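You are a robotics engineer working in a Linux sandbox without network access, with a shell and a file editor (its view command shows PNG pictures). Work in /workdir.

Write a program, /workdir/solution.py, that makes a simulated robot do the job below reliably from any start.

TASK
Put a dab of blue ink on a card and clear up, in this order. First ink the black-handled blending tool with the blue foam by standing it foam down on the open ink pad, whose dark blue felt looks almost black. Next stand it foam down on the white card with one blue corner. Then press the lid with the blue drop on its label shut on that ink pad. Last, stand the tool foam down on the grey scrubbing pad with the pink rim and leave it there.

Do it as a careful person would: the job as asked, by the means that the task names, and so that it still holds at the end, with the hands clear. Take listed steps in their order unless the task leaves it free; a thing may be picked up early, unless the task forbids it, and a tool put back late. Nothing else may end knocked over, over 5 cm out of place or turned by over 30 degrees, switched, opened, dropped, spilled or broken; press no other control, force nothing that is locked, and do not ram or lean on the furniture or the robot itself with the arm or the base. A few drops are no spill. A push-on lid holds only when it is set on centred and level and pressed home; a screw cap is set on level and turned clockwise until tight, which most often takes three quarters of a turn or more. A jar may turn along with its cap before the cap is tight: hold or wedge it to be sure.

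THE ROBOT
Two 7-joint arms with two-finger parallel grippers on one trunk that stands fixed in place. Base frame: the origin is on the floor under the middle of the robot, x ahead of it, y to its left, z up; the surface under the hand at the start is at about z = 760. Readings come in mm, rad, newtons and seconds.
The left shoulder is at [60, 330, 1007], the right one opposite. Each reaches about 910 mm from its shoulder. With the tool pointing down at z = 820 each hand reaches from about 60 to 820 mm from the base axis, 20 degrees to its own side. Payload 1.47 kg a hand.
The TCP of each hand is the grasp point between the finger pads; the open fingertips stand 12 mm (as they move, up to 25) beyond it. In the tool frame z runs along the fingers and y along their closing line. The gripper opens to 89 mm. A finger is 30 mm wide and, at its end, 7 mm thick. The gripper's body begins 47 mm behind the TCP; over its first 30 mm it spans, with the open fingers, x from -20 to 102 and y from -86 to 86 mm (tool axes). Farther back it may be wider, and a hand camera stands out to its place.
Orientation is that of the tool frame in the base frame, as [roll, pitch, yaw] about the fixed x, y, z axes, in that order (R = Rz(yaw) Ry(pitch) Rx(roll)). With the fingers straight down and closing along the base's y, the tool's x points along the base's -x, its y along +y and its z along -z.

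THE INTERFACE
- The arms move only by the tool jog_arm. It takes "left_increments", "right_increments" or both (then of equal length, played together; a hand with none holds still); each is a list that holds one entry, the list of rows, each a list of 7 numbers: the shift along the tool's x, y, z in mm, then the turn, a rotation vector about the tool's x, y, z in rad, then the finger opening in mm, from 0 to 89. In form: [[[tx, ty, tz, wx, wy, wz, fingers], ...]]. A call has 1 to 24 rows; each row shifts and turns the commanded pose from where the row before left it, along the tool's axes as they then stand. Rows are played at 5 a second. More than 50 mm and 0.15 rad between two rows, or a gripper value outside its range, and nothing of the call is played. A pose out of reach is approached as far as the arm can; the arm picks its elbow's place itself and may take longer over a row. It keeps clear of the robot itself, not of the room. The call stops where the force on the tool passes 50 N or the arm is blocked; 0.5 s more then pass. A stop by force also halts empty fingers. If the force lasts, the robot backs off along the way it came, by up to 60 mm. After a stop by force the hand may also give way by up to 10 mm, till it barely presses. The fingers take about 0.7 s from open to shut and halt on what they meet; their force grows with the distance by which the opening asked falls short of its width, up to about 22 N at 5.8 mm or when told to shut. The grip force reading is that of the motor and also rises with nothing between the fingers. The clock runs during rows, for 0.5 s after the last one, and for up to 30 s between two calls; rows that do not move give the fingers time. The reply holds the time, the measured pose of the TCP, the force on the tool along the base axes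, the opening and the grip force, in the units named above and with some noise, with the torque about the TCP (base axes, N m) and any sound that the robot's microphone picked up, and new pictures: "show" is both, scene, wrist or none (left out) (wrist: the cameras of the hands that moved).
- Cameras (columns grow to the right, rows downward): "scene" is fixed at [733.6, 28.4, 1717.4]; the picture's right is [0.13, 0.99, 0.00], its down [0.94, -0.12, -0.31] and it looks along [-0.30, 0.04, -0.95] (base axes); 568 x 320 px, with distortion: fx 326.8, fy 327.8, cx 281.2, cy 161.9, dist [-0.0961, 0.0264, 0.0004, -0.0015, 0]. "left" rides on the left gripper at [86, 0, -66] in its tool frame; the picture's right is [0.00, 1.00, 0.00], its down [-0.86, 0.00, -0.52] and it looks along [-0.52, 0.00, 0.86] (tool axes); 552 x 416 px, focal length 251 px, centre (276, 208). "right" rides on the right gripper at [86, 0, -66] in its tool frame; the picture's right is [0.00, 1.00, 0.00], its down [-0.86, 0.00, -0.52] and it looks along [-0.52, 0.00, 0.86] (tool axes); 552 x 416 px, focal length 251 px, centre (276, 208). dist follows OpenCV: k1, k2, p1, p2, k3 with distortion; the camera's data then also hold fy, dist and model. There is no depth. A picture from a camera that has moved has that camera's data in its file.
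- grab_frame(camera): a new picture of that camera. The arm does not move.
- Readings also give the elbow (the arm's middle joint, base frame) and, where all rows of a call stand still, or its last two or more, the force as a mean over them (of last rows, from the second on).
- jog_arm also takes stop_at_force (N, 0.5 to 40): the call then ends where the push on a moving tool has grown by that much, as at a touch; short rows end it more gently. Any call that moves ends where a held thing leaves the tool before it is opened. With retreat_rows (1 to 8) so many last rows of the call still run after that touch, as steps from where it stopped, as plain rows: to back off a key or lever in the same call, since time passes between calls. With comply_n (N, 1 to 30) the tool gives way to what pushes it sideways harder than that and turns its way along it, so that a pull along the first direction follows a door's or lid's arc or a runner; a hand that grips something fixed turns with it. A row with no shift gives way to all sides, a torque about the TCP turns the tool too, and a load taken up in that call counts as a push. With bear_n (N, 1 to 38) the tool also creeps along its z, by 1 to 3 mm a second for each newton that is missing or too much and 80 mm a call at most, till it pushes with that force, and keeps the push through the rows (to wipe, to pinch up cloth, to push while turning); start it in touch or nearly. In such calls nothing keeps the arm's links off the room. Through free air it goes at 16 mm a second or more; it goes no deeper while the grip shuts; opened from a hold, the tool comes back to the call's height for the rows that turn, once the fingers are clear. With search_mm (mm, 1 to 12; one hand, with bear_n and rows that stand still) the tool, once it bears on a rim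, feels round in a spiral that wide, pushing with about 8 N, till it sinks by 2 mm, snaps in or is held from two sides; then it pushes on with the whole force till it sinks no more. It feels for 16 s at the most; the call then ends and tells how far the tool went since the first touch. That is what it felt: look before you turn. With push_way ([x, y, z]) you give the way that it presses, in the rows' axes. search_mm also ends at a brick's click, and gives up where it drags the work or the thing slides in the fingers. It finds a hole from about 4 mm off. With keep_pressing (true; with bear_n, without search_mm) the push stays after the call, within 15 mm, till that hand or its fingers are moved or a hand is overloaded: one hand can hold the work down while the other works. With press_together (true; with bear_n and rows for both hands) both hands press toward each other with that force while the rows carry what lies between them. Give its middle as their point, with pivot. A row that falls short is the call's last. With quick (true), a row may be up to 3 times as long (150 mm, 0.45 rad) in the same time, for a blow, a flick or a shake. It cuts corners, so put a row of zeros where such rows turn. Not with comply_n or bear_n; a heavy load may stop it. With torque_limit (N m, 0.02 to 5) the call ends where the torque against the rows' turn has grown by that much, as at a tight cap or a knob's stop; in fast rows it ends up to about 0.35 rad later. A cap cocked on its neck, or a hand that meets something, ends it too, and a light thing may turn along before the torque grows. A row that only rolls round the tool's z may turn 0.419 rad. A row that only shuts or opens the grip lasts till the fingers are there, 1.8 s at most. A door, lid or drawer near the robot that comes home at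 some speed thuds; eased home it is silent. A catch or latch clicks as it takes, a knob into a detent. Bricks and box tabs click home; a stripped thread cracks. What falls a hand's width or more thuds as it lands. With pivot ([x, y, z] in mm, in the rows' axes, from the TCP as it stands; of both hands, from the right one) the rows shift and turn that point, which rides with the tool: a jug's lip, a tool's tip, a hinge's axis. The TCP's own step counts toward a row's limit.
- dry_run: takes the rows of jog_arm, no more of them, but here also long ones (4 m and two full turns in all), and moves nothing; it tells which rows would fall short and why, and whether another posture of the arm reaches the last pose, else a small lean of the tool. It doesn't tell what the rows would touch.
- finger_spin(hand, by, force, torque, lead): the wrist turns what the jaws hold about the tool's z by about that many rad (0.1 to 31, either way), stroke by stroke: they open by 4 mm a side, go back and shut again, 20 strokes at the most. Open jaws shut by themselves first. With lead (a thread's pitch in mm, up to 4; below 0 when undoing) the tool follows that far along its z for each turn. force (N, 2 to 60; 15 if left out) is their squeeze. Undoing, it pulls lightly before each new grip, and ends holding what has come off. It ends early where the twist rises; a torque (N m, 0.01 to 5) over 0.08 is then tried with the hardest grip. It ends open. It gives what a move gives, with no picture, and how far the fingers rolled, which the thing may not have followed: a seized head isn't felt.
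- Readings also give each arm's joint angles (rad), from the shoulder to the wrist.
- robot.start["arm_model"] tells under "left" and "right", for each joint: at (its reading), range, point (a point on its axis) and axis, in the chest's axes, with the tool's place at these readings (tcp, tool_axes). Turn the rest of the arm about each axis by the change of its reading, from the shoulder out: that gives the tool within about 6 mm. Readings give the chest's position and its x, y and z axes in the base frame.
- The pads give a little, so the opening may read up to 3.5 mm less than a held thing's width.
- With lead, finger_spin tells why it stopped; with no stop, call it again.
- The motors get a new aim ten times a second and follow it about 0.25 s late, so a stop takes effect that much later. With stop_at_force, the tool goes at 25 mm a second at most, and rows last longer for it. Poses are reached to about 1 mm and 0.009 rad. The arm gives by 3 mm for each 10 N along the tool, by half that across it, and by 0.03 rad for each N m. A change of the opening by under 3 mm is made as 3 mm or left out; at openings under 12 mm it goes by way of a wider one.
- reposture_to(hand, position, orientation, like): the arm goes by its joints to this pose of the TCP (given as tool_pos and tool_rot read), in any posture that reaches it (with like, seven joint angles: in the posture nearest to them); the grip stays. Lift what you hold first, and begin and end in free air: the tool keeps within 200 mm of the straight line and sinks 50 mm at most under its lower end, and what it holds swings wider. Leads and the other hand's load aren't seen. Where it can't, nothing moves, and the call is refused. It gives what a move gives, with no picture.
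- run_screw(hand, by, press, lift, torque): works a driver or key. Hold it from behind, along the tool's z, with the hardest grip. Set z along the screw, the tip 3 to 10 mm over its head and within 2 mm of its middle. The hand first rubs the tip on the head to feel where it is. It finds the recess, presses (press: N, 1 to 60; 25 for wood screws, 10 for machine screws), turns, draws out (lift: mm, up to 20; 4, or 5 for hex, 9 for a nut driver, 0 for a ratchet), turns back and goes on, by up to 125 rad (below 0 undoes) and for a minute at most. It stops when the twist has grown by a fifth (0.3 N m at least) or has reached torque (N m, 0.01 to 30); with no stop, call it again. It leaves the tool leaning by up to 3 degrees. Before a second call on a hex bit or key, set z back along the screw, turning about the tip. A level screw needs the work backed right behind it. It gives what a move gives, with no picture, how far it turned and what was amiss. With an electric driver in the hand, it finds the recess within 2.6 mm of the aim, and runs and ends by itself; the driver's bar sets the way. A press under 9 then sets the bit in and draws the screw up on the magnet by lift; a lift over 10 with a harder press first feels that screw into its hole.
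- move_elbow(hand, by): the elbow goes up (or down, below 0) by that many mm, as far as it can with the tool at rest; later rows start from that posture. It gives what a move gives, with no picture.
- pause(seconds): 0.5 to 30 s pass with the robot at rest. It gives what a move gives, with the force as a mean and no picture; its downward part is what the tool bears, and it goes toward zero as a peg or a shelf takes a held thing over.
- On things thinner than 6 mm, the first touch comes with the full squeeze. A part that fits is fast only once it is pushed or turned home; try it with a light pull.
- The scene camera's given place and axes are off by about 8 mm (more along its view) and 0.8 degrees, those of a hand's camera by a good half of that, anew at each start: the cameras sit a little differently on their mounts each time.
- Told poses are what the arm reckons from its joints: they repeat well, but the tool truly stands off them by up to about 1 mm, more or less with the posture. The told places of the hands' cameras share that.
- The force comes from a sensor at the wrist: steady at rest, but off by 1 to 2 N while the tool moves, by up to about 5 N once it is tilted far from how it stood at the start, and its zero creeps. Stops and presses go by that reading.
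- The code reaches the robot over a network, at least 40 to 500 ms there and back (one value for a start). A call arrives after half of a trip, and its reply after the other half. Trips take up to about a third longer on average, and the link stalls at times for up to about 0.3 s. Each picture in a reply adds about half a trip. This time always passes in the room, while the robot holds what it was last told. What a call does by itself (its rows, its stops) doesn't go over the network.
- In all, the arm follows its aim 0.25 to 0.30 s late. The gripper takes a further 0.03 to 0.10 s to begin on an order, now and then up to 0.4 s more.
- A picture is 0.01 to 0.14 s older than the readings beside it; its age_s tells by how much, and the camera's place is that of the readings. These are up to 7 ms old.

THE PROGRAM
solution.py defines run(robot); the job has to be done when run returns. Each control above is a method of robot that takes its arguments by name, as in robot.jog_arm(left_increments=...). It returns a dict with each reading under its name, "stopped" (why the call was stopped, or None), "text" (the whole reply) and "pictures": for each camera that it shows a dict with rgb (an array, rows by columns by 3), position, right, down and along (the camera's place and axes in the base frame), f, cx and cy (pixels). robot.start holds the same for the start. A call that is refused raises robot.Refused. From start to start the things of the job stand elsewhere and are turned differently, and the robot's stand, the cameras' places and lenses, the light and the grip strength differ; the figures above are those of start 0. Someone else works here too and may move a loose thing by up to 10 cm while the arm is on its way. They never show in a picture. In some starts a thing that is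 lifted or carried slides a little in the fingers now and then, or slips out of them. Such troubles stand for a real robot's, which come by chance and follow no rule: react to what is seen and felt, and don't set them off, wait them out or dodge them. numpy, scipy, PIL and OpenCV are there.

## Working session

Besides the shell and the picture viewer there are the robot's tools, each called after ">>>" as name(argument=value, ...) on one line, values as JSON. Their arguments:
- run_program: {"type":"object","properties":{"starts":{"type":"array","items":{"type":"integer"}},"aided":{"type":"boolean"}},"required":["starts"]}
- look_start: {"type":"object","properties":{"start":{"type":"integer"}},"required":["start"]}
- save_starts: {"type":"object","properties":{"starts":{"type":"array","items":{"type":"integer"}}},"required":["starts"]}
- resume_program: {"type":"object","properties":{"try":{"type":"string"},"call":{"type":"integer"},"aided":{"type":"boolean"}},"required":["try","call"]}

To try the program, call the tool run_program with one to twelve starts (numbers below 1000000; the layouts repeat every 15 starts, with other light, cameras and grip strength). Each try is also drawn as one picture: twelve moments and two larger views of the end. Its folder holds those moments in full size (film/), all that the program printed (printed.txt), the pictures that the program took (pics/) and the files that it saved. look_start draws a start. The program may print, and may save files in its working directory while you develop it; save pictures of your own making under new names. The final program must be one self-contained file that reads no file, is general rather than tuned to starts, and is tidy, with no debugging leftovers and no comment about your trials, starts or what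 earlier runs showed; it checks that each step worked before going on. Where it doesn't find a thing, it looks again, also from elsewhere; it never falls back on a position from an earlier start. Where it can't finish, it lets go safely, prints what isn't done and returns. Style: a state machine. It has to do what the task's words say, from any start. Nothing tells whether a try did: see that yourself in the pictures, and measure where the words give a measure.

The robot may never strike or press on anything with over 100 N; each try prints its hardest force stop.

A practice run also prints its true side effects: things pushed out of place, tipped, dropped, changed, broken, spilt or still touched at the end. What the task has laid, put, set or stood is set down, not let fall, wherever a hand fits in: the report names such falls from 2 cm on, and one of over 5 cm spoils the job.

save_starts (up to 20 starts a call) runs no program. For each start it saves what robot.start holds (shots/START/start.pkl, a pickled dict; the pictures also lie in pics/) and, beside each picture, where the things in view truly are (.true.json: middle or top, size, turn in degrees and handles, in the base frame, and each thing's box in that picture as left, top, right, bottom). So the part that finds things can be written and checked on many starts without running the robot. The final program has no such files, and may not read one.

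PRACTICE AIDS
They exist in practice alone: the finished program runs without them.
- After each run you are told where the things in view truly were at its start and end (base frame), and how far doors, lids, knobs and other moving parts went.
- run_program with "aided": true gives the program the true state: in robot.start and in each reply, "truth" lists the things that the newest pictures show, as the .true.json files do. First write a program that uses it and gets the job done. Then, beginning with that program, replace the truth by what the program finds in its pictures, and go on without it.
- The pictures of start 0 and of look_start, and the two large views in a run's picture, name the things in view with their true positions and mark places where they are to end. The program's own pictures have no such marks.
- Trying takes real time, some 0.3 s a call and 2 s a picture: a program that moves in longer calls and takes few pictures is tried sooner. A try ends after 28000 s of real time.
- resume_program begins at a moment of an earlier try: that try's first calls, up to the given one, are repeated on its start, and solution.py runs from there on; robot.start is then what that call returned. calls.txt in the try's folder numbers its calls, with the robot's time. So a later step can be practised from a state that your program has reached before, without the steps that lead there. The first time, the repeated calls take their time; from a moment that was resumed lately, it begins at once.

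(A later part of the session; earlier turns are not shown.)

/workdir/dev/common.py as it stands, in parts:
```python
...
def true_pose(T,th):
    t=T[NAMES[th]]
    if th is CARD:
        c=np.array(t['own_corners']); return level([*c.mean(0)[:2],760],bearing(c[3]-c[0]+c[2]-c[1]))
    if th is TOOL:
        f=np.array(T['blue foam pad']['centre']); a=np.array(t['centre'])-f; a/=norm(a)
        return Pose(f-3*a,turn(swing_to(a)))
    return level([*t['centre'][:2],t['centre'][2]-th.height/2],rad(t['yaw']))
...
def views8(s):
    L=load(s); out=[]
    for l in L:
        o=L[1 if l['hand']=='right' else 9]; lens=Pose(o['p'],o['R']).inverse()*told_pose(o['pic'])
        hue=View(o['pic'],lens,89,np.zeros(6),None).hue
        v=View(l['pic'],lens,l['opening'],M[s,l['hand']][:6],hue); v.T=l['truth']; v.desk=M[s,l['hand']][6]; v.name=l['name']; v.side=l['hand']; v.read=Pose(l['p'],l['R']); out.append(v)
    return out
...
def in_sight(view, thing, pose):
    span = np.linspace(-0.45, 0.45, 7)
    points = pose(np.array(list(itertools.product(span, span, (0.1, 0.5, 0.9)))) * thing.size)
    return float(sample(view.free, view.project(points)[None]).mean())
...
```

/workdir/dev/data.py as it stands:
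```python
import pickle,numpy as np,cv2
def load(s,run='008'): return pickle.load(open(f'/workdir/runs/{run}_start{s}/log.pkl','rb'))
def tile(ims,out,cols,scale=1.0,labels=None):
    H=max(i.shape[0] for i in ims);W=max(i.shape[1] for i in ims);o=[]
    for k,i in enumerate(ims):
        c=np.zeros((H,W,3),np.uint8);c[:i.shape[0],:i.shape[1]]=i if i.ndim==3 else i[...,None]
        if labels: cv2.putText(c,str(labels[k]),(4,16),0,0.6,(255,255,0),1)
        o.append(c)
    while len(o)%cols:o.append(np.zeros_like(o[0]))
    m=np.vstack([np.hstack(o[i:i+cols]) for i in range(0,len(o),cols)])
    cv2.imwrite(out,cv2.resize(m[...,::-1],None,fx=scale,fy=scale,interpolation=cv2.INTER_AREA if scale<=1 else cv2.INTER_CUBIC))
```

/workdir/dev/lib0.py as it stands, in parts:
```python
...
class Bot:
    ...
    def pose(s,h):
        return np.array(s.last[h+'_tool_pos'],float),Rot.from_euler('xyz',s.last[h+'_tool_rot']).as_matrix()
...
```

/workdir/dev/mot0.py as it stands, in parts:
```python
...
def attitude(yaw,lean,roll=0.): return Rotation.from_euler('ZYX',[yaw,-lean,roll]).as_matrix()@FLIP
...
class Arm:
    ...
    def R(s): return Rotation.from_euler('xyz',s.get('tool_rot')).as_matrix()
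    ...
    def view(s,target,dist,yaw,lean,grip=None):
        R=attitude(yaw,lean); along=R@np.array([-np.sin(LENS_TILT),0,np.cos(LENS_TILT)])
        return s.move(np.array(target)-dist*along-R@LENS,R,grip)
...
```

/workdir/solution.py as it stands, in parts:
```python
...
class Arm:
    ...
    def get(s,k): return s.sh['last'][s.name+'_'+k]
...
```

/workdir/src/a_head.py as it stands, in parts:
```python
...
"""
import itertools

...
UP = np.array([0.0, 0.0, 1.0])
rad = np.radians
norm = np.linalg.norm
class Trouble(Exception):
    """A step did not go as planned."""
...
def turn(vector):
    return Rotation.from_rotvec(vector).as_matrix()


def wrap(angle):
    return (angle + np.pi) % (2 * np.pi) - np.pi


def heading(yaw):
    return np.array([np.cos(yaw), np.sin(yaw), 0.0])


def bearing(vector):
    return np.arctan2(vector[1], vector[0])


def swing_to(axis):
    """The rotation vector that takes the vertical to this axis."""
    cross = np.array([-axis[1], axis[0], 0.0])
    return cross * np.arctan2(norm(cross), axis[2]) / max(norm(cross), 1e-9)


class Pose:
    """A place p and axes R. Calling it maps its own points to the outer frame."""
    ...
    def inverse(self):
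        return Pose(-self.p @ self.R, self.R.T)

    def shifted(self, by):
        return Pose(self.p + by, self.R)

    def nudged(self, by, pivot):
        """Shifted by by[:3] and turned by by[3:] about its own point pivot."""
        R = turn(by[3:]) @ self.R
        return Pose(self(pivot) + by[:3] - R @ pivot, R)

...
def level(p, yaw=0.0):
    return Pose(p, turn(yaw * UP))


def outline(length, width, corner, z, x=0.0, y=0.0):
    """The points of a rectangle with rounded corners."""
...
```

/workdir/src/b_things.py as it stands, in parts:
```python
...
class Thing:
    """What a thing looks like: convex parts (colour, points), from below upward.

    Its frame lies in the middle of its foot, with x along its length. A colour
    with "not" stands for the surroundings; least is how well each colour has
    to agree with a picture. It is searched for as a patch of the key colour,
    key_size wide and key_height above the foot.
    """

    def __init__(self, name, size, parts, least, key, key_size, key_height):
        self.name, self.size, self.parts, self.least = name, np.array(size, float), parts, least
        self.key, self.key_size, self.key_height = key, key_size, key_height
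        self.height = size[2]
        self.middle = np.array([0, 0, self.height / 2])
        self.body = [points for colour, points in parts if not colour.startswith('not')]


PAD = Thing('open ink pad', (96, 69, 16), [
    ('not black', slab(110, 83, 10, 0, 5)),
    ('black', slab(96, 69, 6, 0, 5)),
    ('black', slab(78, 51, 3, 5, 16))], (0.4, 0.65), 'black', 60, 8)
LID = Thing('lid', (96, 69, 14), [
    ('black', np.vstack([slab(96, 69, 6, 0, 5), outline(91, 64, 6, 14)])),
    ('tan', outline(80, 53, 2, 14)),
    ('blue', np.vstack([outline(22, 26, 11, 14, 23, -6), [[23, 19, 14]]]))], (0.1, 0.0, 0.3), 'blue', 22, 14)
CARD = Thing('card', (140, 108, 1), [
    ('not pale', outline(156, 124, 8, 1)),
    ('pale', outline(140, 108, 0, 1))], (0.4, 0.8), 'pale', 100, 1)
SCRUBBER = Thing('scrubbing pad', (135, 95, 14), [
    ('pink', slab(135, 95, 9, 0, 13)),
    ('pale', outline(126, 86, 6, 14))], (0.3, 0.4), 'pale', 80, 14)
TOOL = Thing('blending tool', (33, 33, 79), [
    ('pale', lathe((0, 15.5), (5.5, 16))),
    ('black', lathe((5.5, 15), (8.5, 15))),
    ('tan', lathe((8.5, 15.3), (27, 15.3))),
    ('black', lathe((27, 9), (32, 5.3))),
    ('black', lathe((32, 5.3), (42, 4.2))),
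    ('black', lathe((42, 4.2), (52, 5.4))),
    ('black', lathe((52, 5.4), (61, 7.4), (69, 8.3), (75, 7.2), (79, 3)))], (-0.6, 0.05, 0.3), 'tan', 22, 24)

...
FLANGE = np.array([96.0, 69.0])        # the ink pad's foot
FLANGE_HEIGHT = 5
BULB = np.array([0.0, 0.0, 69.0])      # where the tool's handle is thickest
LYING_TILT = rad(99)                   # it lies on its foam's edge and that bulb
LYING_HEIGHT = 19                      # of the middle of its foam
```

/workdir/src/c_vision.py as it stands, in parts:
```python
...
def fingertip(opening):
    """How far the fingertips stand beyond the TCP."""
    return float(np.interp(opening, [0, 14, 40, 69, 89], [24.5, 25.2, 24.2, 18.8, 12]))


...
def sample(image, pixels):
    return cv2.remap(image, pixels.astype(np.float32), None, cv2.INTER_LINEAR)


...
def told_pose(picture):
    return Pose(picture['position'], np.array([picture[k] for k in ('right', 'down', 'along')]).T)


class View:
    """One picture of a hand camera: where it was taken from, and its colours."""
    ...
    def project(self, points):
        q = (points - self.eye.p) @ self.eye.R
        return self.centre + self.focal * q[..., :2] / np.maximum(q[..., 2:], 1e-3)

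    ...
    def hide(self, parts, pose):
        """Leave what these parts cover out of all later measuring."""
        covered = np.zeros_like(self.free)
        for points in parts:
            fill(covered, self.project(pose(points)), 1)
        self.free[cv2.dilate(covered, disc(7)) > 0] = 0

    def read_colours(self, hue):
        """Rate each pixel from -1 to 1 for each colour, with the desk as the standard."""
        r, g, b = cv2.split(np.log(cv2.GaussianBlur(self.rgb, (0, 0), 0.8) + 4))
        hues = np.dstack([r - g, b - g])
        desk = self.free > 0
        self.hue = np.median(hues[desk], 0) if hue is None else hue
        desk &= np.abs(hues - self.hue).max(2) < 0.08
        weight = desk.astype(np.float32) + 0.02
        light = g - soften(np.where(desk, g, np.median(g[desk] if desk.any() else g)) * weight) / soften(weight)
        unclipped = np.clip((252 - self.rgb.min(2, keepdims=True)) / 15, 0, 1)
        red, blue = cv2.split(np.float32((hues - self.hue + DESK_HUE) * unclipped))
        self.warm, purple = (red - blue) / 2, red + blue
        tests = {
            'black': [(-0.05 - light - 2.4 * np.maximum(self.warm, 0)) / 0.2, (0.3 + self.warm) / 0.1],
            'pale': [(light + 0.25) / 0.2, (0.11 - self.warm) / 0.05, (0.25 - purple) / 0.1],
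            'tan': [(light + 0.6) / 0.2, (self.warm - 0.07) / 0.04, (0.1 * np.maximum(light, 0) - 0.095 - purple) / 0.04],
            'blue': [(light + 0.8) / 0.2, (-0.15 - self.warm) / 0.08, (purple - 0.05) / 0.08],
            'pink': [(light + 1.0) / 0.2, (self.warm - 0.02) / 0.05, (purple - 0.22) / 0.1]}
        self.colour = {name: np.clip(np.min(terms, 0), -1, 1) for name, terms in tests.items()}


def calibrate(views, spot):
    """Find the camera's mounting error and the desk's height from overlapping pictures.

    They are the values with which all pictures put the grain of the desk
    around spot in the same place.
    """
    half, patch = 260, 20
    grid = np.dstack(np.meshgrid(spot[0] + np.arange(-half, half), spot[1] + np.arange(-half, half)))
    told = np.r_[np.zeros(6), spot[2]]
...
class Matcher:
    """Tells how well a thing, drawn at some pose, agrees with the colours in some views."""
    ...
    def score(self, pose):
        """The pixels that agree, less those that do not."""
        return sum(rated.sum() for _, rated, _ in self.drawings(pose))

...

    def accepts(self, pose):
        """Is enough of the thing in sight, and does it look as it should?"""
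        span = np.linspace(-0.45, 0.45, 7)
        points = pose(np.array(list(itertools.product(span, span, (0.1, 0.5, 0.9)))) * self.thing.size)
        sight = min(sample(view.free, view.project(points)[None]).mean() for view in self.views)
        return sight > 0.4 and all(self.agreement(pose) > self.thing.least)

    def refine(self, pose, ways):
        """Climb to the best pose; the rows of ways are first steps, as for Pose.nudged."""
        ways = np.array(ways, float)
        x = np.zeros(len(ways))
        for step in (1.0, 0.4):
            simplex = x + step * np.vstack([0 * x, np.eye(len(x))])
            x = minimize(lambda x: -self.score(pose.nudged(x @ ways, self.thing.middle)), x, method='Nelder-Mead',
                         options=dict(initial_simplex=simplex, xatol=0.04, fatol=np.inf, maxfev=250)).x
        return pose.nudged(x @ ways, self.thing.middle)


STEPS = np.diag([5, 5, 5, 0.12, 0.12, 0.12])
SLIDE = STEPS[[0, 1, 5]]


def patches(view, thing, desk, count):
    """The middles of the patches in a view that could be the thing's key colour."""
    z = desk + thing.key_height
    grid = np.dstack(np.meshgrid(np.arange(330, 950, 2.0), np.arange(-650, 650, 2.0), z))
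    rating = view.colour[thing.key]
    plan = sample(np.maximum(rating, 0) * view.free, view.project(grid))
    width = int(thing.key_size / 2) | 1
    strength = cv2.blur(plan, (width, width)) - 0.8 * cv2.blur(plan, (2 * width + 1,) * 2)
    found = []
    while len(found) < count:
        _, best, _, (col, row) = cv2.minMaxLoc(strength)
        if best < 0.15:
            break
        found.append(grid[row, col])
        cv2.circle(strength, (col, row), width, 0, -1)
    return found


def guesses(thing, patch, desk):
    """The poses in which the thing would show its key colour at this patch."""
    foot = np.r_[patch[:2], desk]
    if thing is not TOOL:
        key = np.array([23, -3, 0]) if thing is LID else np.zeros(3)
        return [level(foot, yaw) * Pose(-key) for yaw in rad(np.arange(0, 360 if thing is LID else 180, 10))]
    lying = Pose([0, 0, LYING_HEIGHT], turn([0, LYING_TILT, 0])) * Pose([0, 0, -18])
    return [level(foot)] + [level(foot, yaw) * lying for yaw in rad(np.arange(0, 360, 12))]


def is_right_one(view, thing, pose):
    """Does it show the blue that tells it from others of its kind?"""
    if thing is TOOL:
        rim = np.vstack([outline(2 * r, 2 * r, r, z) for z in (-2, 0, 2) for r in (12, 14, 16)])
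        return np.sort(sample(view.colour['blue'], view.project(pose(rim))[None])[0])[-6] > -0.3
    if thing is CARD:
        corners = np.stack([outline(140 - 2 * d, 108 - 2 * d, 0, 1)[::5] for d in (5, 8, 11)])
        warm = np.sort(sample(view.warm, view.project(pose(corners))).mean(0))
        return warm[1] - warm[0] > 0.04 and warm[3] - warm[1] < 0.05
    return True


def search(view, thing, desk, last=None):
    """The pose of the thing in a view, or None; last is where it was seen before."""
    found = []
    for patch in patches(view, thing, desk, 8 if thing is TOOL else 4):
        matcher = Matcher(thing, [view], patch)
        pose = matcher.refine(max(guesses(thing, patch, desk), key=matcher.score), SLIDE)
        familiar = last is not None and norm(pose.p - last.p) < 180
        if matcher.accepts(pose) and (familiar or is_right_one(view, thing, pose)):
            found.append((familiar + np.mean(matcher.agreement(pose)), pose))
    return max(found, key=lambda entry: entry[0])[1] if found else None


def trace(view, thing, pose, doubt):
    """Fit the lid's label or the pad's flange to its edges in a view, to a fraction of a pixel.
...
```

```bash
cd /workdir/src; python - <<'E'
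s=open('b_things.py').read()
s=s.replace("('tan', outline(80, 53, 2, 14))","('not black', outline(80, 53, 2, 14))").replace("(0.1, 0.0, 0.3), 'blue'","(0.0, 0.5, 0.3), 'blue'").replace("(-0.6, 0.05, 0.3)","(-0.6, 0.1, 0.4)")
s=s.replace("""Its frame lies in the middle of its foot, with x along its length. A colour
    with "not" stands for the surroundings; least is how well each colour has
    to agree with a picture. It is searched for as a patch of the key colour,
    key_size wide and key_height above the foot.""","""Its frame lies in the middle of its foot, with x along its length. A first
    part of a "not" colour is a margin around it. least is how well each colour
    has to agree with a picture. It is searched for as a patch of the key
    colour, key_size wide and key_height above the foot.""")
open('b_things.py','w').write(s)
s=open('c_vision.py').read()
s=s.replace("def accepts(self, pose):","def accepts(self, pose, share):").replace('"""Is enough of the thing in sight, and does it look as it should?"""','"""Is this share of the thing in sight, and does it look as it should?"""').replace("return sight > 0.4 and","return sight > share and")
s=s.replace("if matcher.accepts(pose) and (familiar or is_right_one(view, thing, pose)):","if matcher.accepts(pose, 0.7 if familiar else 0.9) and (familiar or is_right_one(view, thing, pose)):")
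s=s.replace("self.warm, purple = (red - blue) / 2, red + blue","warm, purple = (red - blue) / 2, red + blue\n        self.bluish = np.minimum(blue, 0.03 - 3 * red)")
i=s.index("        tests = {"); j=s.index("def calibrate"); s=s[:i]+s[i:j].replace("self.warm","warm")+s[j:]
s=s.replace("""        warm = np.sort(sample(view.warm, view.project(pose(corners))).mean(0))
        return warm[1] - warm[0] > 0.04 and warm[3] - warm[1] < 0.05""","""        blue = np.sort(sample(view.bluish, view.project(pose(corners))).mean(0))
        return blue[3] - blue[2] > 0.06 and blue[2] - blue[0] < 0.08""")
s=s.replace("self.bluish = np.minimum(blue, 0.03 - 3 * red)","self.bluish = blue - np.maximum(red, 0)")
open('c_vision.py','w').write(s)
E
cd ../dev; python v6.py; cat > v8.py <<'E'
from common import *
import common
out={LID:[],PAD:[]}
for s in range(1,13):
    for i,v in enumerate(views8(s)):
        if i not in (7,12,13,11): continue
        for th in (LID,PAD):
            tp=true_pose(v.T,th); tp.p[2]=v.desk
            if in_sight(v,th,tp)<.95: continue
            p0=search(v,th,v.desk,tp)
            if p0 is None: print('nf',s,i,th.name); continue
            p=trace(v,th,p0,np.array([20,20,20,1e-4,1e-4,1])); q=trace(v,th,p0,np.array([20,20,20,1,1,1]))
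            if p is None or q is None: print('fail',s,i,th.name); continue
            f=trace(v,th,p0,np.array([20,20,1e-3,1e-4,1e-4,1]))
            d=tp.inverse()(f.p) if f else np.full(3,np.nan); out[th].append([s,i,*d[:2],np.degrees(wrap(2*(p.yaw-tp.yaw))/2),p.p[2]-v.desk,q.p[2]-v.desk,np.degrees(q.tilt),v.eye.p[2]-760,norm((v.eye.p-tp.p)[:2])])
np.set_printoptions(suppress=True,linewidth=200,precision=1)
for th,a in out.items():
    a=np.array(a); print(th.name)
    for i in (7,11,12,13):
        b=a[a[:,1]==i]
        if len(b): print(i,len(b),np.nanmean(b,0)[2:].round(2).tolist(),np.nanstd(b,0)[2:8].round(2).tolist())
E
python v8.py
```

```text
open ink pad 128 unidentified 13 [[1.2, 0.5], [2.5, 1.3], [2.9, 2.6]] [[0.92, 0.81], [0.98, 0.85], [0.99, 0.93]]
  miss []
  wrong
lid 107 unidentified 19 [[1.3, 0.4], [2.9, 1.2], [4.4, 2.3]] [[0.15, 0.95, 0.48], [0.28, 0.98, 0.58], [0.57, 0.99, 0.85]]
  miss []
  wrong
card 137 unidentified 45 [[1.1, 0.3], [2.7, 1.0], [4.5, 1.2]] [[0.52, 0.96], [0.64, 0.98], [0.82, 1.0]]
  miss [(0, 2, 0.76, [0.69, 0.99])]
  wrong
scrubbing pad 53 unidentified 6 [[1.0, 0.4], [2.5, 1.2], [2.8, 1.2]] [[0.58, 0.8], [0.67, 0.81], [0.87, 0.86]]
  miss [(2, 2, 0.72, [0.6, 0.84])]
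  wrong
blending tool 108 unidentified 61 [[1.9, 0.7], [4.8, 2.2], [7.2, 3.3]] [[-0.0, 0.15, 0.64], [0.37, 0.19, 0.69], [0.63, 0.69, 0.79]]
  miss []
  wrong
lid
7 5 [0.02, -0.5, -0.27, 0.42, 0.38, 0.37, 209.66, 136.57] [0.4, 0.62, 0.13, 0.53, 0.4, 0.21]
11 12 [-0.88, -0.77, -0.32, 0.15, 0.18, 0.28, 224.3, 183.51] [1.43, 0.75, 0.21, 0.58, 0.56, 0.15]
12 12 [-0.26, 0.39, -0.35, -0.1, -0.07, 0.31, 192.62, 46.27] [1.27, 0.98, 0.2, 0.69, 0.67, 0.2]
13 2 [-0.45, 0.1, -0.56, -0.13, -0.37, 0.39, 178.3, 99.4] [0.39, 0.23, 0.05, 0.41, 0.41, 0.01]
open ink pad
7 12 [-0.45, 0.03, -0.0, -0.5, -0.41, 1.34, 207.17, 12.66] [0.38, 0.67, 0.22, 1.06, 1.07, 0.53]
11 10 [-0.17, -0.07, 0.02, -1.43, -1.08, 1.31, 224.97, 79.06] [0.86, 1.05, 0.22, 0.92, 0.86, 0.53]
12 3 [-0.74, -0.18, 0.12, -0.68, -0.99, 0.32, 200.7, 152.09] [0.51, 1.45, 0.27, 1.14, 1.27, 0.16]
13 12 [-0.63, 0.2, -0.1, -1.02, -1.05, 0.76, 178.03, 8.52] [0.54, 0.79, 0.33, 0.57, 0.58, 0.46]
```

```bash
cd /workdir/dev; sed -i 's/^FLANGE_HEIGHT = 5/FLANGE_HEIGHT = 4/' ../src/b_things.py; cat > v9.py <<'E'
from common import *; import json,glob
from mot0 import attitude
def d(side,p,R):
    w=p-247*R[:,2]-np.array([60,330*side,1007]); a=w@R[:,2]; return np.hypot(a,np.sqrt(w@w-a*a)-76)
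for s in range(15):
    T={}
    for f in glob.glob(f'../shots/{s}/pics/*.true.json'):
        T.update({t['name']:t for t in json.load(open(f))['things']})
    st=pickle.load(open(f'../shots/{s}/start.pkl','rb')); row=[]
    for n in ('blue ink pad','blue ink pad lid'):
        if n not in T: row.append('--'); continue
        t=T[n]; p=np.array([*t['centre'][:2],815.])
        row.append((t['centre'][:2],t['yaw'],[round(min(d(1,p,attitude(rad(t['yaw']+k),rad(l))) for k in (0,180))) for l in (15,25,35,45)]))
    print(s,*row,st['chest position'])
print([k for k in st if k not in('text',)]); m=st['arm_model']['left']; print(m if len(str(m))<2500 else list(m))
E
python v9.py; tail -n 30 ../runs/006_start0/printed.txt | cut -c1-260
```

```text
0 ([615.0, 142.0], 81.0, [505, 503, 503, 507]) ([784.0, 201.0], -64.0, [625, 605, 588, 576]) [0.1, -0.1, 1007.0]
1 ([645.0, 158.0], -59.0, [491, 465, 443, 428]) ([734.0, 201.0], -64.0, [576, 555, 538, 526]) [0.0, -0.1, 1006.9]
2 ([587.0, 107.0], 49.0, [482, 474, 469, 468]) ([784.0, 151.0], -64.0, [632, 610, 591, 577]) [-0.2, 0.0, 1007.1]
3 ([645.0, 119.0], -163.0, [499, 470, 446, 429]) ([784.0, 151.0], -64.0, [632, 610, 591, 577]) [-0.0, -0.1, 1007.1]
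4 ([690.0, 43.0], -124.0, [610, 608, 607, 610]) -- [0.1, 0.3, 1006.9]
5 ([588.0, 119.0], -48.0, [439, 406, 380, 361]) -- [0.1, 0.1, 1007.0]
6 ([609.0, 91.0], 123.0, [473, 443, 419, 401]) ([784.0, 151.0], -64.0, [632, 610, 591, 577]) [0.0, 0.0, 1006.9]
7 ([665.0, 48.0], -7.0, [534, 499, 471, 451]) ([834.0, 101.0], -64.0, [691, 667, 647, 632]) [0.1, 0.3, 1007.1]
8 ([698.0, 98.0], 51.0, [586, 577, 571, 568]) -- [0.1, -0.0, 1006.8]
9 ([578.0, 59.0], -98.0, [492, 483, 478, 475]) ([734.0, 101.0], -64.0, [594, 569, 549, 533]) [0.0, -0.1, 1007.3]
10 ([745.0, 58.0], -59.0, [614, 585, 561, 543]) -- [0.1, -0.1, 1007.0]
11 ([634.0, 89.0], 81.0, [536, 531, 529, 529]) -- [-0.1, 0.1, 1006.9]
12 ([614.0, 126.0], 163.0, [454, 417, 388, 369]) ([734.0, 151.0], -64.0, [583, 560, 542, 528]) [0.0, -0.1, 1007.1]
13 ([647.0, 176.0], 114.0, [495, 474, 457, 444]) ([834.0, 201.0], -64.0, [675, 655, 638, 626]) [0.1, -0.2, 1007.1]
14 ([662.0, 122.0], 53.0, [546, 538, 533, 531]) ([784.0, 151.0], -64.0, [632, 610, 591, 577]) [0.0, -0.0, 1006.8]
['stopped', 'time', 'left_tool_pos', 'left_tool_rot', 'left_force', 'left_wrist_torque', 'left_opening', 'left_grasp_force', 'left_joint angles', 'left_elbow', 'right_tool_pos', 'right_tool_rot', 'right_force', 'right_wrist_torque', 'right_opening', 'right_grasp_force', 'right_joint angles', 'right_elbow', 'chest position', 'chest axes', 'pictures', 'arm_model']
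{'at': [-0.11467, 0.10996, 0.36355, 1.87658, -0.04241, 1.16221, -2.87822], 'range': [[-3.05433, 3.05433], [-2.02458, 2.05949], [-3.05433, 3.05433], [-0.05236, 3.15905], [-3.05433, 3.05433], [-1.65806, 3.10669], [-3.05433, 3.05433]], 'point': [[60.0, 330.0, 0.0], [60.0, 330.0, 0.0], [92.0, 333.7, 291.2], [142.5, 320.7, 285.8], [476.6, 233.9, 220.9], [476.6, 233.9, 220.9], [549.9, 214.1, 123.9]], 'axis': [[0.0, 0.0, -1.0], [-0.1144, 0.9934, 0.0], [-0.109, -0.0126, -0.994], [0.2442, 0.969, -0.039], [-0.886, 0.2393, 0.3971], [0.2606, 0.9654, -0.0002], [-0.0002, 0.0002, 1.0]], 'slides': [False, False, False, False, False, False, False], 'tcp': [550.0, 214.1, -25.9], 'tool_axes': [[-1.0, 0.0004, -0.0002], [0.0004, 1.0, -0.0002], [0.0002, -0.0002, -1.0]]}
spiral2 (2.5, 0, 0) touch 769.3 [([615.0, 139.0, 776.0], -99.0, 3)]
     -> foot 766.6 off [ 2.3 -0.1] [0.7, -0.8, 0.5] 81.9 [([615.0, 139.0, 768.0], 81.0, 0), ([615.0, 139.0, 773.0], -99.0, 0)]
spiral2 (0, 2.5, 0) touch 771.0 [([615.0, 139.0, 768.0], 81.0, 0), ([617.0, 139.0, 778.0], -99.0, 0)]
     -> foot 766.5 off [0.4 2.9] [1.1, -1.7, 2.5] 94.3 [([617.0, 138.0, 768.0], 80.0, 0), ([617.0, 139.0, 773.0], -100.0, 0)]
spiral2 (-2, -2, 0) touch 770.8 [([617.0, 139.0, 768.0], 80.0, 0), ([616.0, 140.0, 778.0], -100.0, 0)]
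     -> foot 768.4 off [-1.3 -1.5] [1.1, -0.8, 3.3] 106.8 [([616.0, 140.0, 775.0], -100.0, 3)]
spiral2 (1, -1.5, 1) touch 768.4 [([615.0, 138.0, 775.0], -99.0, 3)]
     -> foot 765.7 off [ 1.6 -1.6] [1.1, -1.2, 2.4] 119.5 [([616.0, 137.0, 768.0], 83.0, 0), ([616.0, 138.0, 773.0], -99.0, 0)]
spiral4 (2.5, 0, 0) touch 770.2 [([615.0, 136.0, 778.0], -100.0, 0)]
     -> foot 767.7 off [2.4 0.8] [1.1, -1.5, 4.1] 132.0 [([616.0, 135.0, 775.0], -100.0, 3)]
spiral4 (0, 2.5, 0) touch 769.7 [([616.0, 138.0, 768.0], 81.0, 0), ([619.0, 137.0, 778.0], -99.0, 0)]
     -> foot 768.6 off [1.  3.4] [1.0, -1.6, 2.9] 144.4 [([616.0, 137.0, 768.0], 81.0, 0), ([619.0, 136.0, 777.0], -99.0, 1)]
spiral4 (-2, -2, 0) touch 769.5 [([616.0, 137.0, 768.0], 81.0, 0), ([614.0, 139.0, 778.0], -99.0, 1)]
     -> foot 768.1 off [-0.6 -1.8] [0.6, -1.8, 3.6] 156.7 [([616.0, 136.0, 768.0], 81.0, 0), ([614.0, 139.0, 778.0], -99.0, 0)]
spiral4 (1, -1.5, 1) touch 768.1 [([616.0, 136.0, 768.0], 81.0, 0), ([615.0, 137.0, 778.0], -98.0, 0)]
     -> foot 767.2 off [ 2.3 -1.2] [1.1, -1.6, 3.0] 169.4 [([617.0, 135.0, 768.0], 82.0, 0), ([614.0, 136.0, 777.0], -98.0, 1)]
builtin (2.5, 0, 0) touch 767.8 [([614.0, 133.0, 778.0], -99.0, 0)]
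     None 0.0, 1.0]]
     -> foot 765.8 off [ 4.5 -0. ] [1.5, -1.2, 7.9] 193.8 [([614.0, 131.0, 778.0], -100.0, 1)]
builtin (0, 2.5, 0) touch 766.1 [([616.0, 131.0, 778.0], -99.0, 0)]
     None 0.0, 1.0]]
     -> foot 761.4 off [2.4 4.7] [0.4, 1.8, 7.5] 218.8 [([618.0, 128.0, 775.0], -99.0, 3)]
builtin (-2, -2, 0) touch 762.3 [([617.0, 129.0, 776.0], -99.0, 3)]
     None 0.0, 1.0]]
     -> foot 760.3 off [ 0.3 -0.2] [2.0, 0.2, 6.9] 244.4 [([617.0, 128.0, 775.0], -100.0, 4)]
builtin (1, -1.5, 1) touch 760.2 [([615.0, 126.0, 775.0], -98.0, 4)]
     None 0.0, 1.0]]
     -> foot 759.0 off [ 0.9 -1. ] [0.7, -0.2, 7.1] 269.7 [([616.0, 127.0, 775.0], -97.0, 4)]
```

```bash
cd /workdir/src; cat > d_arm.py <<'E'


# ---------------------------------------------------------------------- arms

REACH = 642                  # from the shoulder to the middle of the wrist, nearly stretched
WRIST_LENGTH = 247           # from the TCP back to the wrist's last bend
WRIST_OFFSET = 76            # of that bend from the hand's axis
ROLL_LIMIT = rad(158)
OPEN = 89


def attitude(yaw, lean):
    """The hand's axes with the camera on the side of yaw and the fingers leaning that way."""
    return turn(yaw * UP) @ turn([0, -lean, 0]) @ np.diag([1.0, -1.0, -1.0])


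def swing_and_twist(R):
    swing = swing_to(-R[:, 2])
    return swing, bearing(turn(-swing) @ R[:, 0])


def angle_between(one, other):
    return np.arccos(np.clip((np.trace(one.R.T @ other.R) - 1) / 2, -1, 1))


def hand_at(point, R, own_point):
    """The pose with axes R that has its own_point at point."""
    return Pose(point - R @ own_point, R)


def finger_corner(opening):
    """The lowest point of the fingers of a leaning hand."""
    return np.array([-15.5, 0.0, fingertip(opening)])


@functools.lru_cache
def hand_points(opening):
    """Points that fill the fingers, and points that fill the rest of the hand."""
    def block(*limits):
        half = np.array(list(itertools.product(
            *(np.linspace(low, high, int((high - low) / 12) + 2) for low, high in limits))))
        return np.vstack([half, half * [1, -1, 1]])
    gap = opening / 2
    return block((-15.5, 15.5), (gap, gap + 8), (-20, fingertip(opening))), np.vstack([
        block((-20, 20), (gap, gap + 30), (-47, -20)), block((-20, 20), (0, gap + 42), (-80, -47)),
        block((20, 102), (0, 45), (-90, -47)), block((-48, 48), (0, 55), (-170, -80))])


class Arm:
    """One arm with its gripper and camera, and what it holds."""

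    def __init__(self, robot, name):
        self.robot, self.name, self.reply = robot, name, robot.start
        self.side = 1 if name == 'left' else -1
        self.shoulder = np.array(robot.start['chest position']) + [60, 330 * self.side, 0]
        self.lens = self.pose.inverse() * told_pose(robot.start['pictures'][name])
        self.mount, self.hue, self.calibrated = np.zeros(6), None, False
        self.grip = OPEN
        self.load = self.held = None      # the thing in the fingers, and its pose in the hand's frame
        self.parked = False

    def reading(self, name):
        return self.reply[f'{self.name}_{name}']

    @property
    def pose(self):
        return Pose(self.reading('tool_pos'), Rotation.from_euler('xyz', self.reading('tool_rot')).as_matrix())

    def direction(self, point):
        return bearing(point - self.shoulder)

    def roll(self, pose):
        """About how far the last joint is turned in this pose."""
        return wrap(swing_and_twist(pose.R)[1] - self.direction(pose([0, 0, -WRIST_LENGTH])))

    def strain(self, pose):
        """0 for an easy pose, more toward the arm's limits, infinite beyond them."""
        wrist = pose.inverse()(self.shoulder) + [0, 0, WRIST_LENGTH]
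        stretch = np.hypot(wrist[2], norm(wrist[:2]) - WRIST_OFFSET)
        roll = abs(self.roll(pose))
        if stretch > REACH or roll > ROLL_LIMIT:
            return np.inf
        return max(0, stretch - REACH + 50) / 25 + (roll / ROLL_LIMIT) ** 2

    def aimed_at(self, spot, distance, yaw, lean):
        """The pose in which the camera looks at the spot."""
        return hand_at(spot, attitude(yaw, lean), self.lens([0, 0, distance]))

    def way(self, start, goal, pivot):
        """Poses from start to goal, with the hand's point pivot going straight."""
        (swing, twist), (last_swing, last_twist) = swing_and_twist(start.R), swing_and_twist(goal.R)
        roll = self.roll(start)
        if norm(start.p - self.pose.p) < 5:      # near half a turn, only the joint tells which way round
            joint = self.side * self.reading('joint angles')[6]
            roll = joint + wrap(roll - joint)
        turned = wrap(last_twist - self.roll(goal) - twist + roll) + self.roll(goal) - roll
        count = 1 + int(max(norm(goal.p - start.p) / 40, (abs(turned) + norm(last_swing - swing)) / 0.13))
        return [hand_at(start(pivot) + t * (goal(pivot) - start(pivot)),
                        turn(swing + t * (last_swing - swing)) @ attitude(twist + t * turned, 0), pivot)
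                for t in np.linspace(0, 1, count + 1)]

    def points(self):
        """Points that fill the hand and its load."""
        load = [self.held(points) for points in self.load.body] if self.load else []
        return np.vstack([*hand_points(round(self.reading('opening'))), *load])

    def play(self, poses, step=48, **options):
        """Go through the poses by rows of at most step mm. Tells why that was stopped, if so."""
        rows = []
        for before, pose in zip([self.pose] + poses, poses):
            change = before.inverse() * pose
            spin = Rotation.from_matrix(change.R).as_rotvec()
            count = 1 + int(max(norm(change.p) / step, norm(spin) / 0.145))
            rows += [np.r_[turn(-spin * k / count) @ change.p / count, spin / count, self.grip].tolist()
                     for k in range(count)]
        self.parked = False
        for first in range(0, len(rows), 24):
            self.reply = self.robot.jog_arm(**{f'{self.name}_increments': [rows[first:first + 24]]}, **options)
            if self.reply['stopped']:
                break
        return self.reply['stopped']

    def move(self, *poses, within=6.0):
        """Move through free air and come to rest at the last pose."""
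        goal = poses[-1]
        for _ in range(4):
            stopped = self.play([*poses, goal, goal])
            if self.load and (stopped or self.reading('opening') < 5):
                self.play([self.pose] * 4)
                self.check_load()
            if stopped:
                raise Trouble(f'the {self.name} arm was stopped: {stopped}')
            if np.abs(self.pose.p - goal.p).max() < within:
                return
            poses = [goal]
        if norm(self.pose.p - goal.p) > 6:
            raise Trouble(f'the {self.name} arm fell short of its aim')

    def rise(self, by):
        self.move(self.pose.shifted(by * UP))

    def lower(self, z, force, creep):
        """Lower the TCP to z, the last creep mm slowly. Tells whether it met that force first."""
        start = self.pose
        heights = np.r_[np.arange(start.p[2], z + creep, -4.5), np.arange(min(z + creep, start.p[2]), z, -1.2), z, z]
        touched = self.play([start.shifted((h - start.p[2]) * UP) for h in heights[1:]], stop_at_force=force)
        self.check_load()
        return bool(touched)

    def set_grip(self, opening):
        self.grip = opening
        self.play([self.pose] * 2)

    def take(self, thing, pose, least, most):
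        """Shut the fingers on a thing that lies at pose and is least to most mm wide."""
        self.set_grip(0)
        if not least < self.reading('opening') < most:
            raise Trouble(f'the fingers missed the {thing.name}')
        self.load, self.held = thing, self.pose.inverse() * pose

    def check_load(self):
        if self.load and self.reading('opening') < (55 if self.load is LID else 5):
            raise Trouble(f'the {self.load.name} slipped out of the fingers')

    def let_go(self):
        self.load = None
        self.set_grip(min(OPEN, max(self.grip, self.reading('opening') + 24)))

    def look(self):
        picture = self.robot.grab_frame(camera=self.name)['pictures'][self.name]
        view = View(picture, self.lens, self.reading('opening'), self.mount, self.hue)
        self.hue = view.hue
        return view
E
cat > e_job.py <<'E'


# ------------------------------------------------------------------- the job

TOLD_DESK = 760.0
CARRY_HEIGHT = 28            # over the desk: a load is carried just over the flat things
TRAVEL_HEIGHT = 112          # an empty hand passes over a tool that stands on a pad
TOUCH = 3.5                  # N
TRIES = 8                    # for each step
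STEPS_OF_JOB = {PAD: 'stand the tool on the ink pad', CARD: 'stand the tool on the card',
                LID: 'press the lid shut on the ink pad', SCRUBBER: 'leave the tool on the scrubbing pad'}

# Views that tell a camera's mounting apart from the desk's height: shift of
# the spot looked at (ahead, inward), distance, and yaw and lean in degrees.
SURVEY = [(0, 80, 380, 0, 31), (-60, -90, 380, 0, 31), (-60, 60, 230, -85, 5),
          (-60, 0, 220, 0, 0), (30, -60, 230, 85, 5), (40, 0, 220, 0, 50)]
LOOKOUTS = [(600, -150), (650, 150), (480, -330), (480, 330), (450, 0), (760, 0), (720, -300), (760, 300)]


class Job:
    """The state machine. Each state is a method that returns the next state."""

    def __init__(self, robot):
        self.robot = robot
        self.arms = [Arm(robot, 'right'), Arm(robot, 'left')]
        self.arm = self.arms[0]           # the one at work; the other one is parked
        self.desk = TOLD_DESK
        self.poses = {}                   # where each thing was seen last
        self.todo = list(STEPS_OF_JOB)
        self.tries = 0
        self.taken_at = None              # the hand's pose where it took its load
        self.errand = None                # where the tool in the hand is to go
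        self.lid_pressed = False

    def run(self):
        state = self.next_step
        while state:
            try:
                state = state()
            except (Trouble, self.robot.Refused) as trouble:
                print(f'{state.__name__}: {trouble}')
                state = {self.recover: self.next_step, self.finish: None}.get(state, self.recover)
        for step in self.todo:
            print('Not done:', STEPS_OF_JOB[step])
        if not self.todo:
            print('All done.')

    # ---- states

    def next_step(self):
        self.tries += 1
        if not self.todo or self.tries > TRIES:
            return self.finish
        if not all(arm.calibrated for arm in self.arms):
            return self.survey
        return self.inspect_lid if self.todo[0] is LID else self.inspect_tool

    def survey(self):
        """Calibrate one hand camera, and find in its pictures what they show."""
        self.use(next(arm for arm in reversed(self.arms) if not arm.calibrated))
        arm = self.arm
        middle = np.array([620, 130 * arm.side, self.desk])
        views = []
        for ahead, inward, distance, yaw, lean in SURVEY:
            spot = middle + [ahead, -inward * arm.side, 0]
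            self.travel(arm.aimed_at(spot, distance, arm.direction(middle) + arm.side * rad(yaw), rad(lean)))
            views.append(arm.look())
        arm.mount, self.desk = calibrate(views, middle)
        arm.calibrated = True
        for thing in (TOOL, PAD, CARD, LID, SCRUBBER):
            sights = [(search(view, thing, self.desk, self.poses.get(thing)), view) for view in views]
            sights = [(norm(pose.p - view.eye.p), pose) for pose, view in sights if pose]
            if sights:
                self.poses[thing] = min(sights, key=lambda sight: sight[0])[1]
        self.tries = 0
        return self.next_step

    def inspect_tool(self):
        """See how the tool stands or lies, and with that whether the step is done."""
        view = self.find_tool()
        target = self.todo[0]
        if target in self.poses and self.stands_on(target):
            self.follow(view, target)
            if self.stands_on(target):
                self.step_done()
                if not self.todo or self.todo[0] is LID:
                    return self.next_step
        if self.todo[0] not in self.poses:
            self.find(self.todo[0])
        return self.take_tool

    def take_tool(self):
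        arm, grasp, opening, self.errand = self.plan_tool()
        self.use(arm)
        planned = self.poses[TOOL]
        self.travel(grasp.shifted(50 * UP), opening)
        matcher = Matcher(TOOL, [arm.look()], planned.p)
        seen = matcher.refine(planned, SLIDE[:2] if planned.tilt < UPRIGHT else SLIDE)
        if not matcher.accepts(seen, 0.4) or norm(seen.p - planned.p) > 12:
            raise Trouble('the tool is not where it was')
        self.poses[TOOL] = seen
        self.grasp(TOOL, seen * planned.inverse() * grasp, 7, 36)
        return self.place_tool

    def place_tool(self):
        """Carry the tool to its place, look at both once more, and set it down."""
        arm = self.arm
        target, spot, upright = self.errand
        for attempt in range(6):
            if target:
                spot = self.spot_on(target)
            goal = self.plan_rest(arm, arm.pose, arm.held, spot, upright)
            if goal is None:
                raise Trouble('the place for the tool is out of reach')
            hover = goal.shifted(max(14, self.desk + CARRY_HEIGHT - spot[2]) * UP)
            error = (arm.pose * arm.held).p - (hover * arm.held).p
            if attempt and norm(error[:2]) < 6 and angle_between(arm.pose, hover) < 0.1:
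                break
            self.travel(hover)
            view = self.look()
            if target and not self.follow(view, target):
                self.find(target)
        else:
            raise Trouble('the tool did not come to rest over its place')
        arm.move(hover, within=1.2)
        if not arm.lower(goal.p[2] - 9, TOUCH, 15):
            raise Trouble('the tool met nothing to rest on')
        if arm.pose.p[2] > goal.p[2] + 9:
            raise Trouble('the tool met something on its way down')
        self.release()
        return self.next_step

    def inspect_lid(self):
        """See where the lid is, and with that what is left to do about it."""
        lid = self.find_lid()
        if lid.tilt > rad(1.7) or not 3 < lid.p[2] - self.desk < SEAT_HEIGHT + 2.2:
            self.lid_pressed = False
            if PAD not in self.poses:
                self.find(PAD)
            return self.take_lid
        self.poses[PAD] = level(np.r_[lid.p[:2], self.desk], lid.yaw)
        if not self.lid_pressed:
            return self.press_lid
        self.step_done()
        return self.next_step

    def take_lid(self):
        arm, grasp = self.plan_lid()
        self.use(arm)
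        planned = self.poses[LID]
        self.travel(grasp.shifted(45 * UP), LID_OPENING)
        self.grasp(LID, self.lid_still_there(arm.look()) * planned.inverse() * grasp, 58, 73)
        return self.seat_lid

    def seat_lid(self):
        """Measure lid and pad in one picture, then lower the lid over the pad's felt."""
        arm = self.arm
        for _ in range(5):
            plan = self.plan_seat(arm, arm.held)
            if plan is None:
                raise Trouble('the ink pad is out of reach')
            self.travel(plan[1])
            view, before = self.look(), self.poses[PAD]
            pad = self.follow(view, PAD) and trace(view, PAD, self.poses[PAD], FLAT_DOUBT)
            if not pad:
                self.find(PAD)
            elif norm(pad.p - before.p) < 12:
                break
        else:
            raise Trouble('the ink pad could not be measured')
        self.poses[PAD] = pad = level(np.r_[pad.p[:2], self.desk], pad.yaw)
        goal = min(self.seats(arm.held), key=lambda seat: angle_between(seat, arm.pose))
        arm.move(goal.shifted((CARRY_HEIGHT - SEAT_HEIGHT) * UP), within=2)
        arm.move(goal.shifted(12 * UP), within=0.6)
        arm.lower(goal.p[2] - 3, TOUCH, 9)
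        self.release()
        return self.next_step

    def press_lid(self):
        """Press on the middle of the lid with the shut fingers till it snaps."""
        planned = self.poses[LID]
        arm, press = self.plan_press()
        self.use(arm)
        self.travel(press.shifted(35 * UP), OPEN)
        press = press.shifted((self.lid_still_there(arm.look()).p - planned.p) * [1, 1, 0])
        arm.grip = 0
        arm.move(press.shifted(10 * UP), within=1.5)
        for force in (22, 38):
            met = arm.lower(press.p[2] - 18, force, 22)
            snapped = 'snap' in arm.reply['text']
            arm.move(press.shifted(6 * UP))
            if snapped:
                break
        self.lid_pressed = snapped or met
        return self.inspect_lid

    def recover(self):
        """Put back what the hand still holds, and draw the hand up."""
        arm = self.arm
        if arm.load:
            try:
                arm.check_load()
                self.travel(self.taken_at.shifted(CARRY_HEIGHT * UP))
                arm.lower(self.taken_at.p[2] - 8, TOUCH, 14)
            except Trouble:
                self.lower_anywhere()
        self.release()
        return self.next_step

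    def finish(self):
        self.park()
        return None

    def step_done(self):
        print('Done:', STEPS_OF_JOB[self.todo.pop(0)])
        self.tries = 0

    # ---- moving

    def use(self, arm):
        """Make this the arm at work, with the other one out of its way."""
        other = self.arms[arm is self.arms[0]]
        if not other.parked:
            self.arm = other
            self.park()
        self.arm = arm

    def park(self):
        place = np.array([400, 600 * self.arm.side, self.desk + 240])
        self.travel(Pose(place, attitude(self.arm.direction(place), 0)))
        self.arm.parked = True

    def travel(self, goal, opening=OPEN):
        """Go up as far as needed, over to the goal and down to it."""
        arm = self.arm
        points = arm.points()
        way = arm.way(arm.pose, goal, arm.held(arm.load.middle) if arm.load else np.zeros(3))
        for height in (CARRY_HEIGHT, TRAVEL_HEIGHT) if arm.load else (TRAVEL_HEIGHT,):
            raised = [pose.shifted(max(0, self.desk + height - pose(points)[:, 2].min()) * UP) for pose in way]
            if arm.load is not LID or not any(self.touches(pose(points), TOOL) for pose in raised):
                break
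        if raised[0].p[2] > way[0].p[2] + 5:
            arm.move(raised[0])
        if not arm.load:
            arm.grip = opening
        arm.move(*raised[1:], raised[-1], goal)

    def grasp(self, thing, grasp, least, most):
        """Come straight down to the grasp and shut the fingers."""
        arm = self.arm
        arm.move(Pose(np.r_[grasp.p[:2], arm.pose.p[2] - 10], grasp.R), within=0.9)
        if arm.lower(grasp.p[2], TOUCH + 1, 5):
            if arm.pose.p[2] > grasp.p[2] + 7:
                raise Trouble(f'the fingers met something over the {thing.name}')
            arm.rise(2.5)
        self.taken_at = arm.pose
        arm.take(thing, self.poses[thing], least, most)
        del self.poses[thing]

    def release(self):
        """Open the fingers and draw the hand straight up."""
        arm = self.arm
        if arm.load:
            pose = arm.pose * arm.held
            fell = arm.reading('opening') < 5
            self.poses[arm.load] = level(np.r_[pose.p[:2], self.desk], pose.yaw) if fell else pose
        arm.let_go()
        arm.rise(max(0, self.desk + TRAVEL_HEIGHT - arm.pose(arm.points())[:, 2].min()))

    def lower_anywhere(self):
        """The last resort for a load: down where the hand is, till it rests."""
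        arm = self.arm
        if arm.reading('opening') > 5:
            drop = arm.pose(arm.points())[:, 2].min() - self.desk
            arm.play([arm.pose.shifted(-(drop + 4) * UP)], step=3, stop_at_force=TOUCH)

    # ---- looking

    def look(self):
        """A view of the working hand; a load is measured anew in it, and then left out."""
        arm = self.arm
        view = arm.look()
        if arm.load:
            pose = find_in_hand(view, arm.load, view.hand * arm.held)
            if pose:
                arm.held = view.hand.inverse() * pose
            view.hide(arm.load.body, view.hand * arm.held)
        if TOOL in self.poses and self.todo[0] is LID:
            view.hide(TOOL.body, self.poses[TOOL])
        return view

    def look_at(self, spot, distance):
        """A view of the spot from above, by the working hand if that reaches."""
        spot = np.r_[spot[:2], self.desk]
        options = []
        for arm, lean in itertools.product([self.arm] if self.arm.load else self.arms, (22, 31, 40, 50, 60)):
            pose = arm.aimed_at(spot, distance, arm.direction(spot), rad(lean))
            options.append((arm.strain(pose) + lean / 20 + 2 * (arm is not self.arm), arm, pose))
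        cost, arm, pose = min(options, key=lambda option: option[0])
        if np.isfinite(cost):
            self.use(arm)
            self.travel(pose)
        return self.look()

    def find(self, thing, distance=250):
        """Look for a thing where it was, then from higher up, then all over the desk."""
        last = self.poses.get(thing)
        lookouts = [(spot, 400) for spot in LOOKOUTS]
        if last:
            lookouts.sort(key=lambda lookout: norm(lookout[0] - last.p[:2]))
            lookouts = [(last.p, distance), (last.p - [30, 0, 0], 380)] + lookouts
        for spot, height in lookouts:
            view = self.look_at(spot, height)
            pose = search(view, thing, self.desk, last)
            if pose and height > distance:
                view = self.look_at(pose.p, distance)
                pose = search(view, thing, self.desk, pose)
            if pose:
                self.poses[thing] = pose
                return view
        raise Trouble(f'the {thing.name} is nowhere to be seen')

    def follow(self, view, thing):
        """Bring a flat thing's pose up to date from a view. Tells whether the view shows it."""
        last = self.poses[thing]
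        matcher = Matcher(thing, [view], last.p)
        pose = matcher.refine(last, SLIDE)
        if norm(pose.p - last.p) > 8 or not matcher.accepts(pose, 0.3):
            pose = search(view, thing, self.desk, last)
        if pose:
            self.poses[thing] = pose
        return pose is not None

    def find_tool(self):
        """Measure the tool in two views from above. Gives the last view, with the tool left out."""
        self.use(self.arm_for(TOOL))
        for _ in range(3):
            first = self.find(TOOL, 240)
            rough, arm = self.poses[TOOL], self.arm
            across = heading(arm.direction(rough.p) + np.pi / 2)
            second = self.look_at(rough.p + 120 * across * np.sign(across @ (arm.shoulder * [0, 1, 0])), 240)
            matcher = Matcher(TOOL, [first, second], rough.p)
            ray = (first.eye.p - rough.p) / (first.eye.p - rough.p)[2]
            pose = max((rough.shifted(z * ray) for z in range(-16, 21, 4)), key=matcher.score)
            pose = matcher.refine(pose, tool_ways(pose))
            if matcher.accepts(pose, 0.5):
                self.poses[TOOL] = pose
                first.hide(TOOL.body, pose)
                return first
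        raise Trouble('the tool could not be measured')

    def find_lid(self):
        self.use(self.arm_for(LID))
        for distance in (210, 240, 280):
            view = self.find(LID, distance)
            pose = trace(view, LID, self.poses[LID], FREE_DOUBT)
            if pose:
                self.poses[LID] = pose
                return pose
        raise Trouble('the lid could not be measured')

    def lid_still_there(self, view):
        last = self.poses[LID]
        pose = trace(view, LID, last, FREE_DOUBT)
        if not pose or norm(pose.p - last.p) > 6:
            raise Trouble('the lid is not where it was')
        self.poses[LID] = Pose(pose.p, last.R if pose.tilt < rad(1.5) else pose.R)
        return self.poses[LID]

    def stands_on(self, target):
        tool = self.poses[TOOL]
        foot = self.poses[target].inverse()(tool.p)
        room = (FELT if target is PAD else target.size[:2]) / 2 - 12
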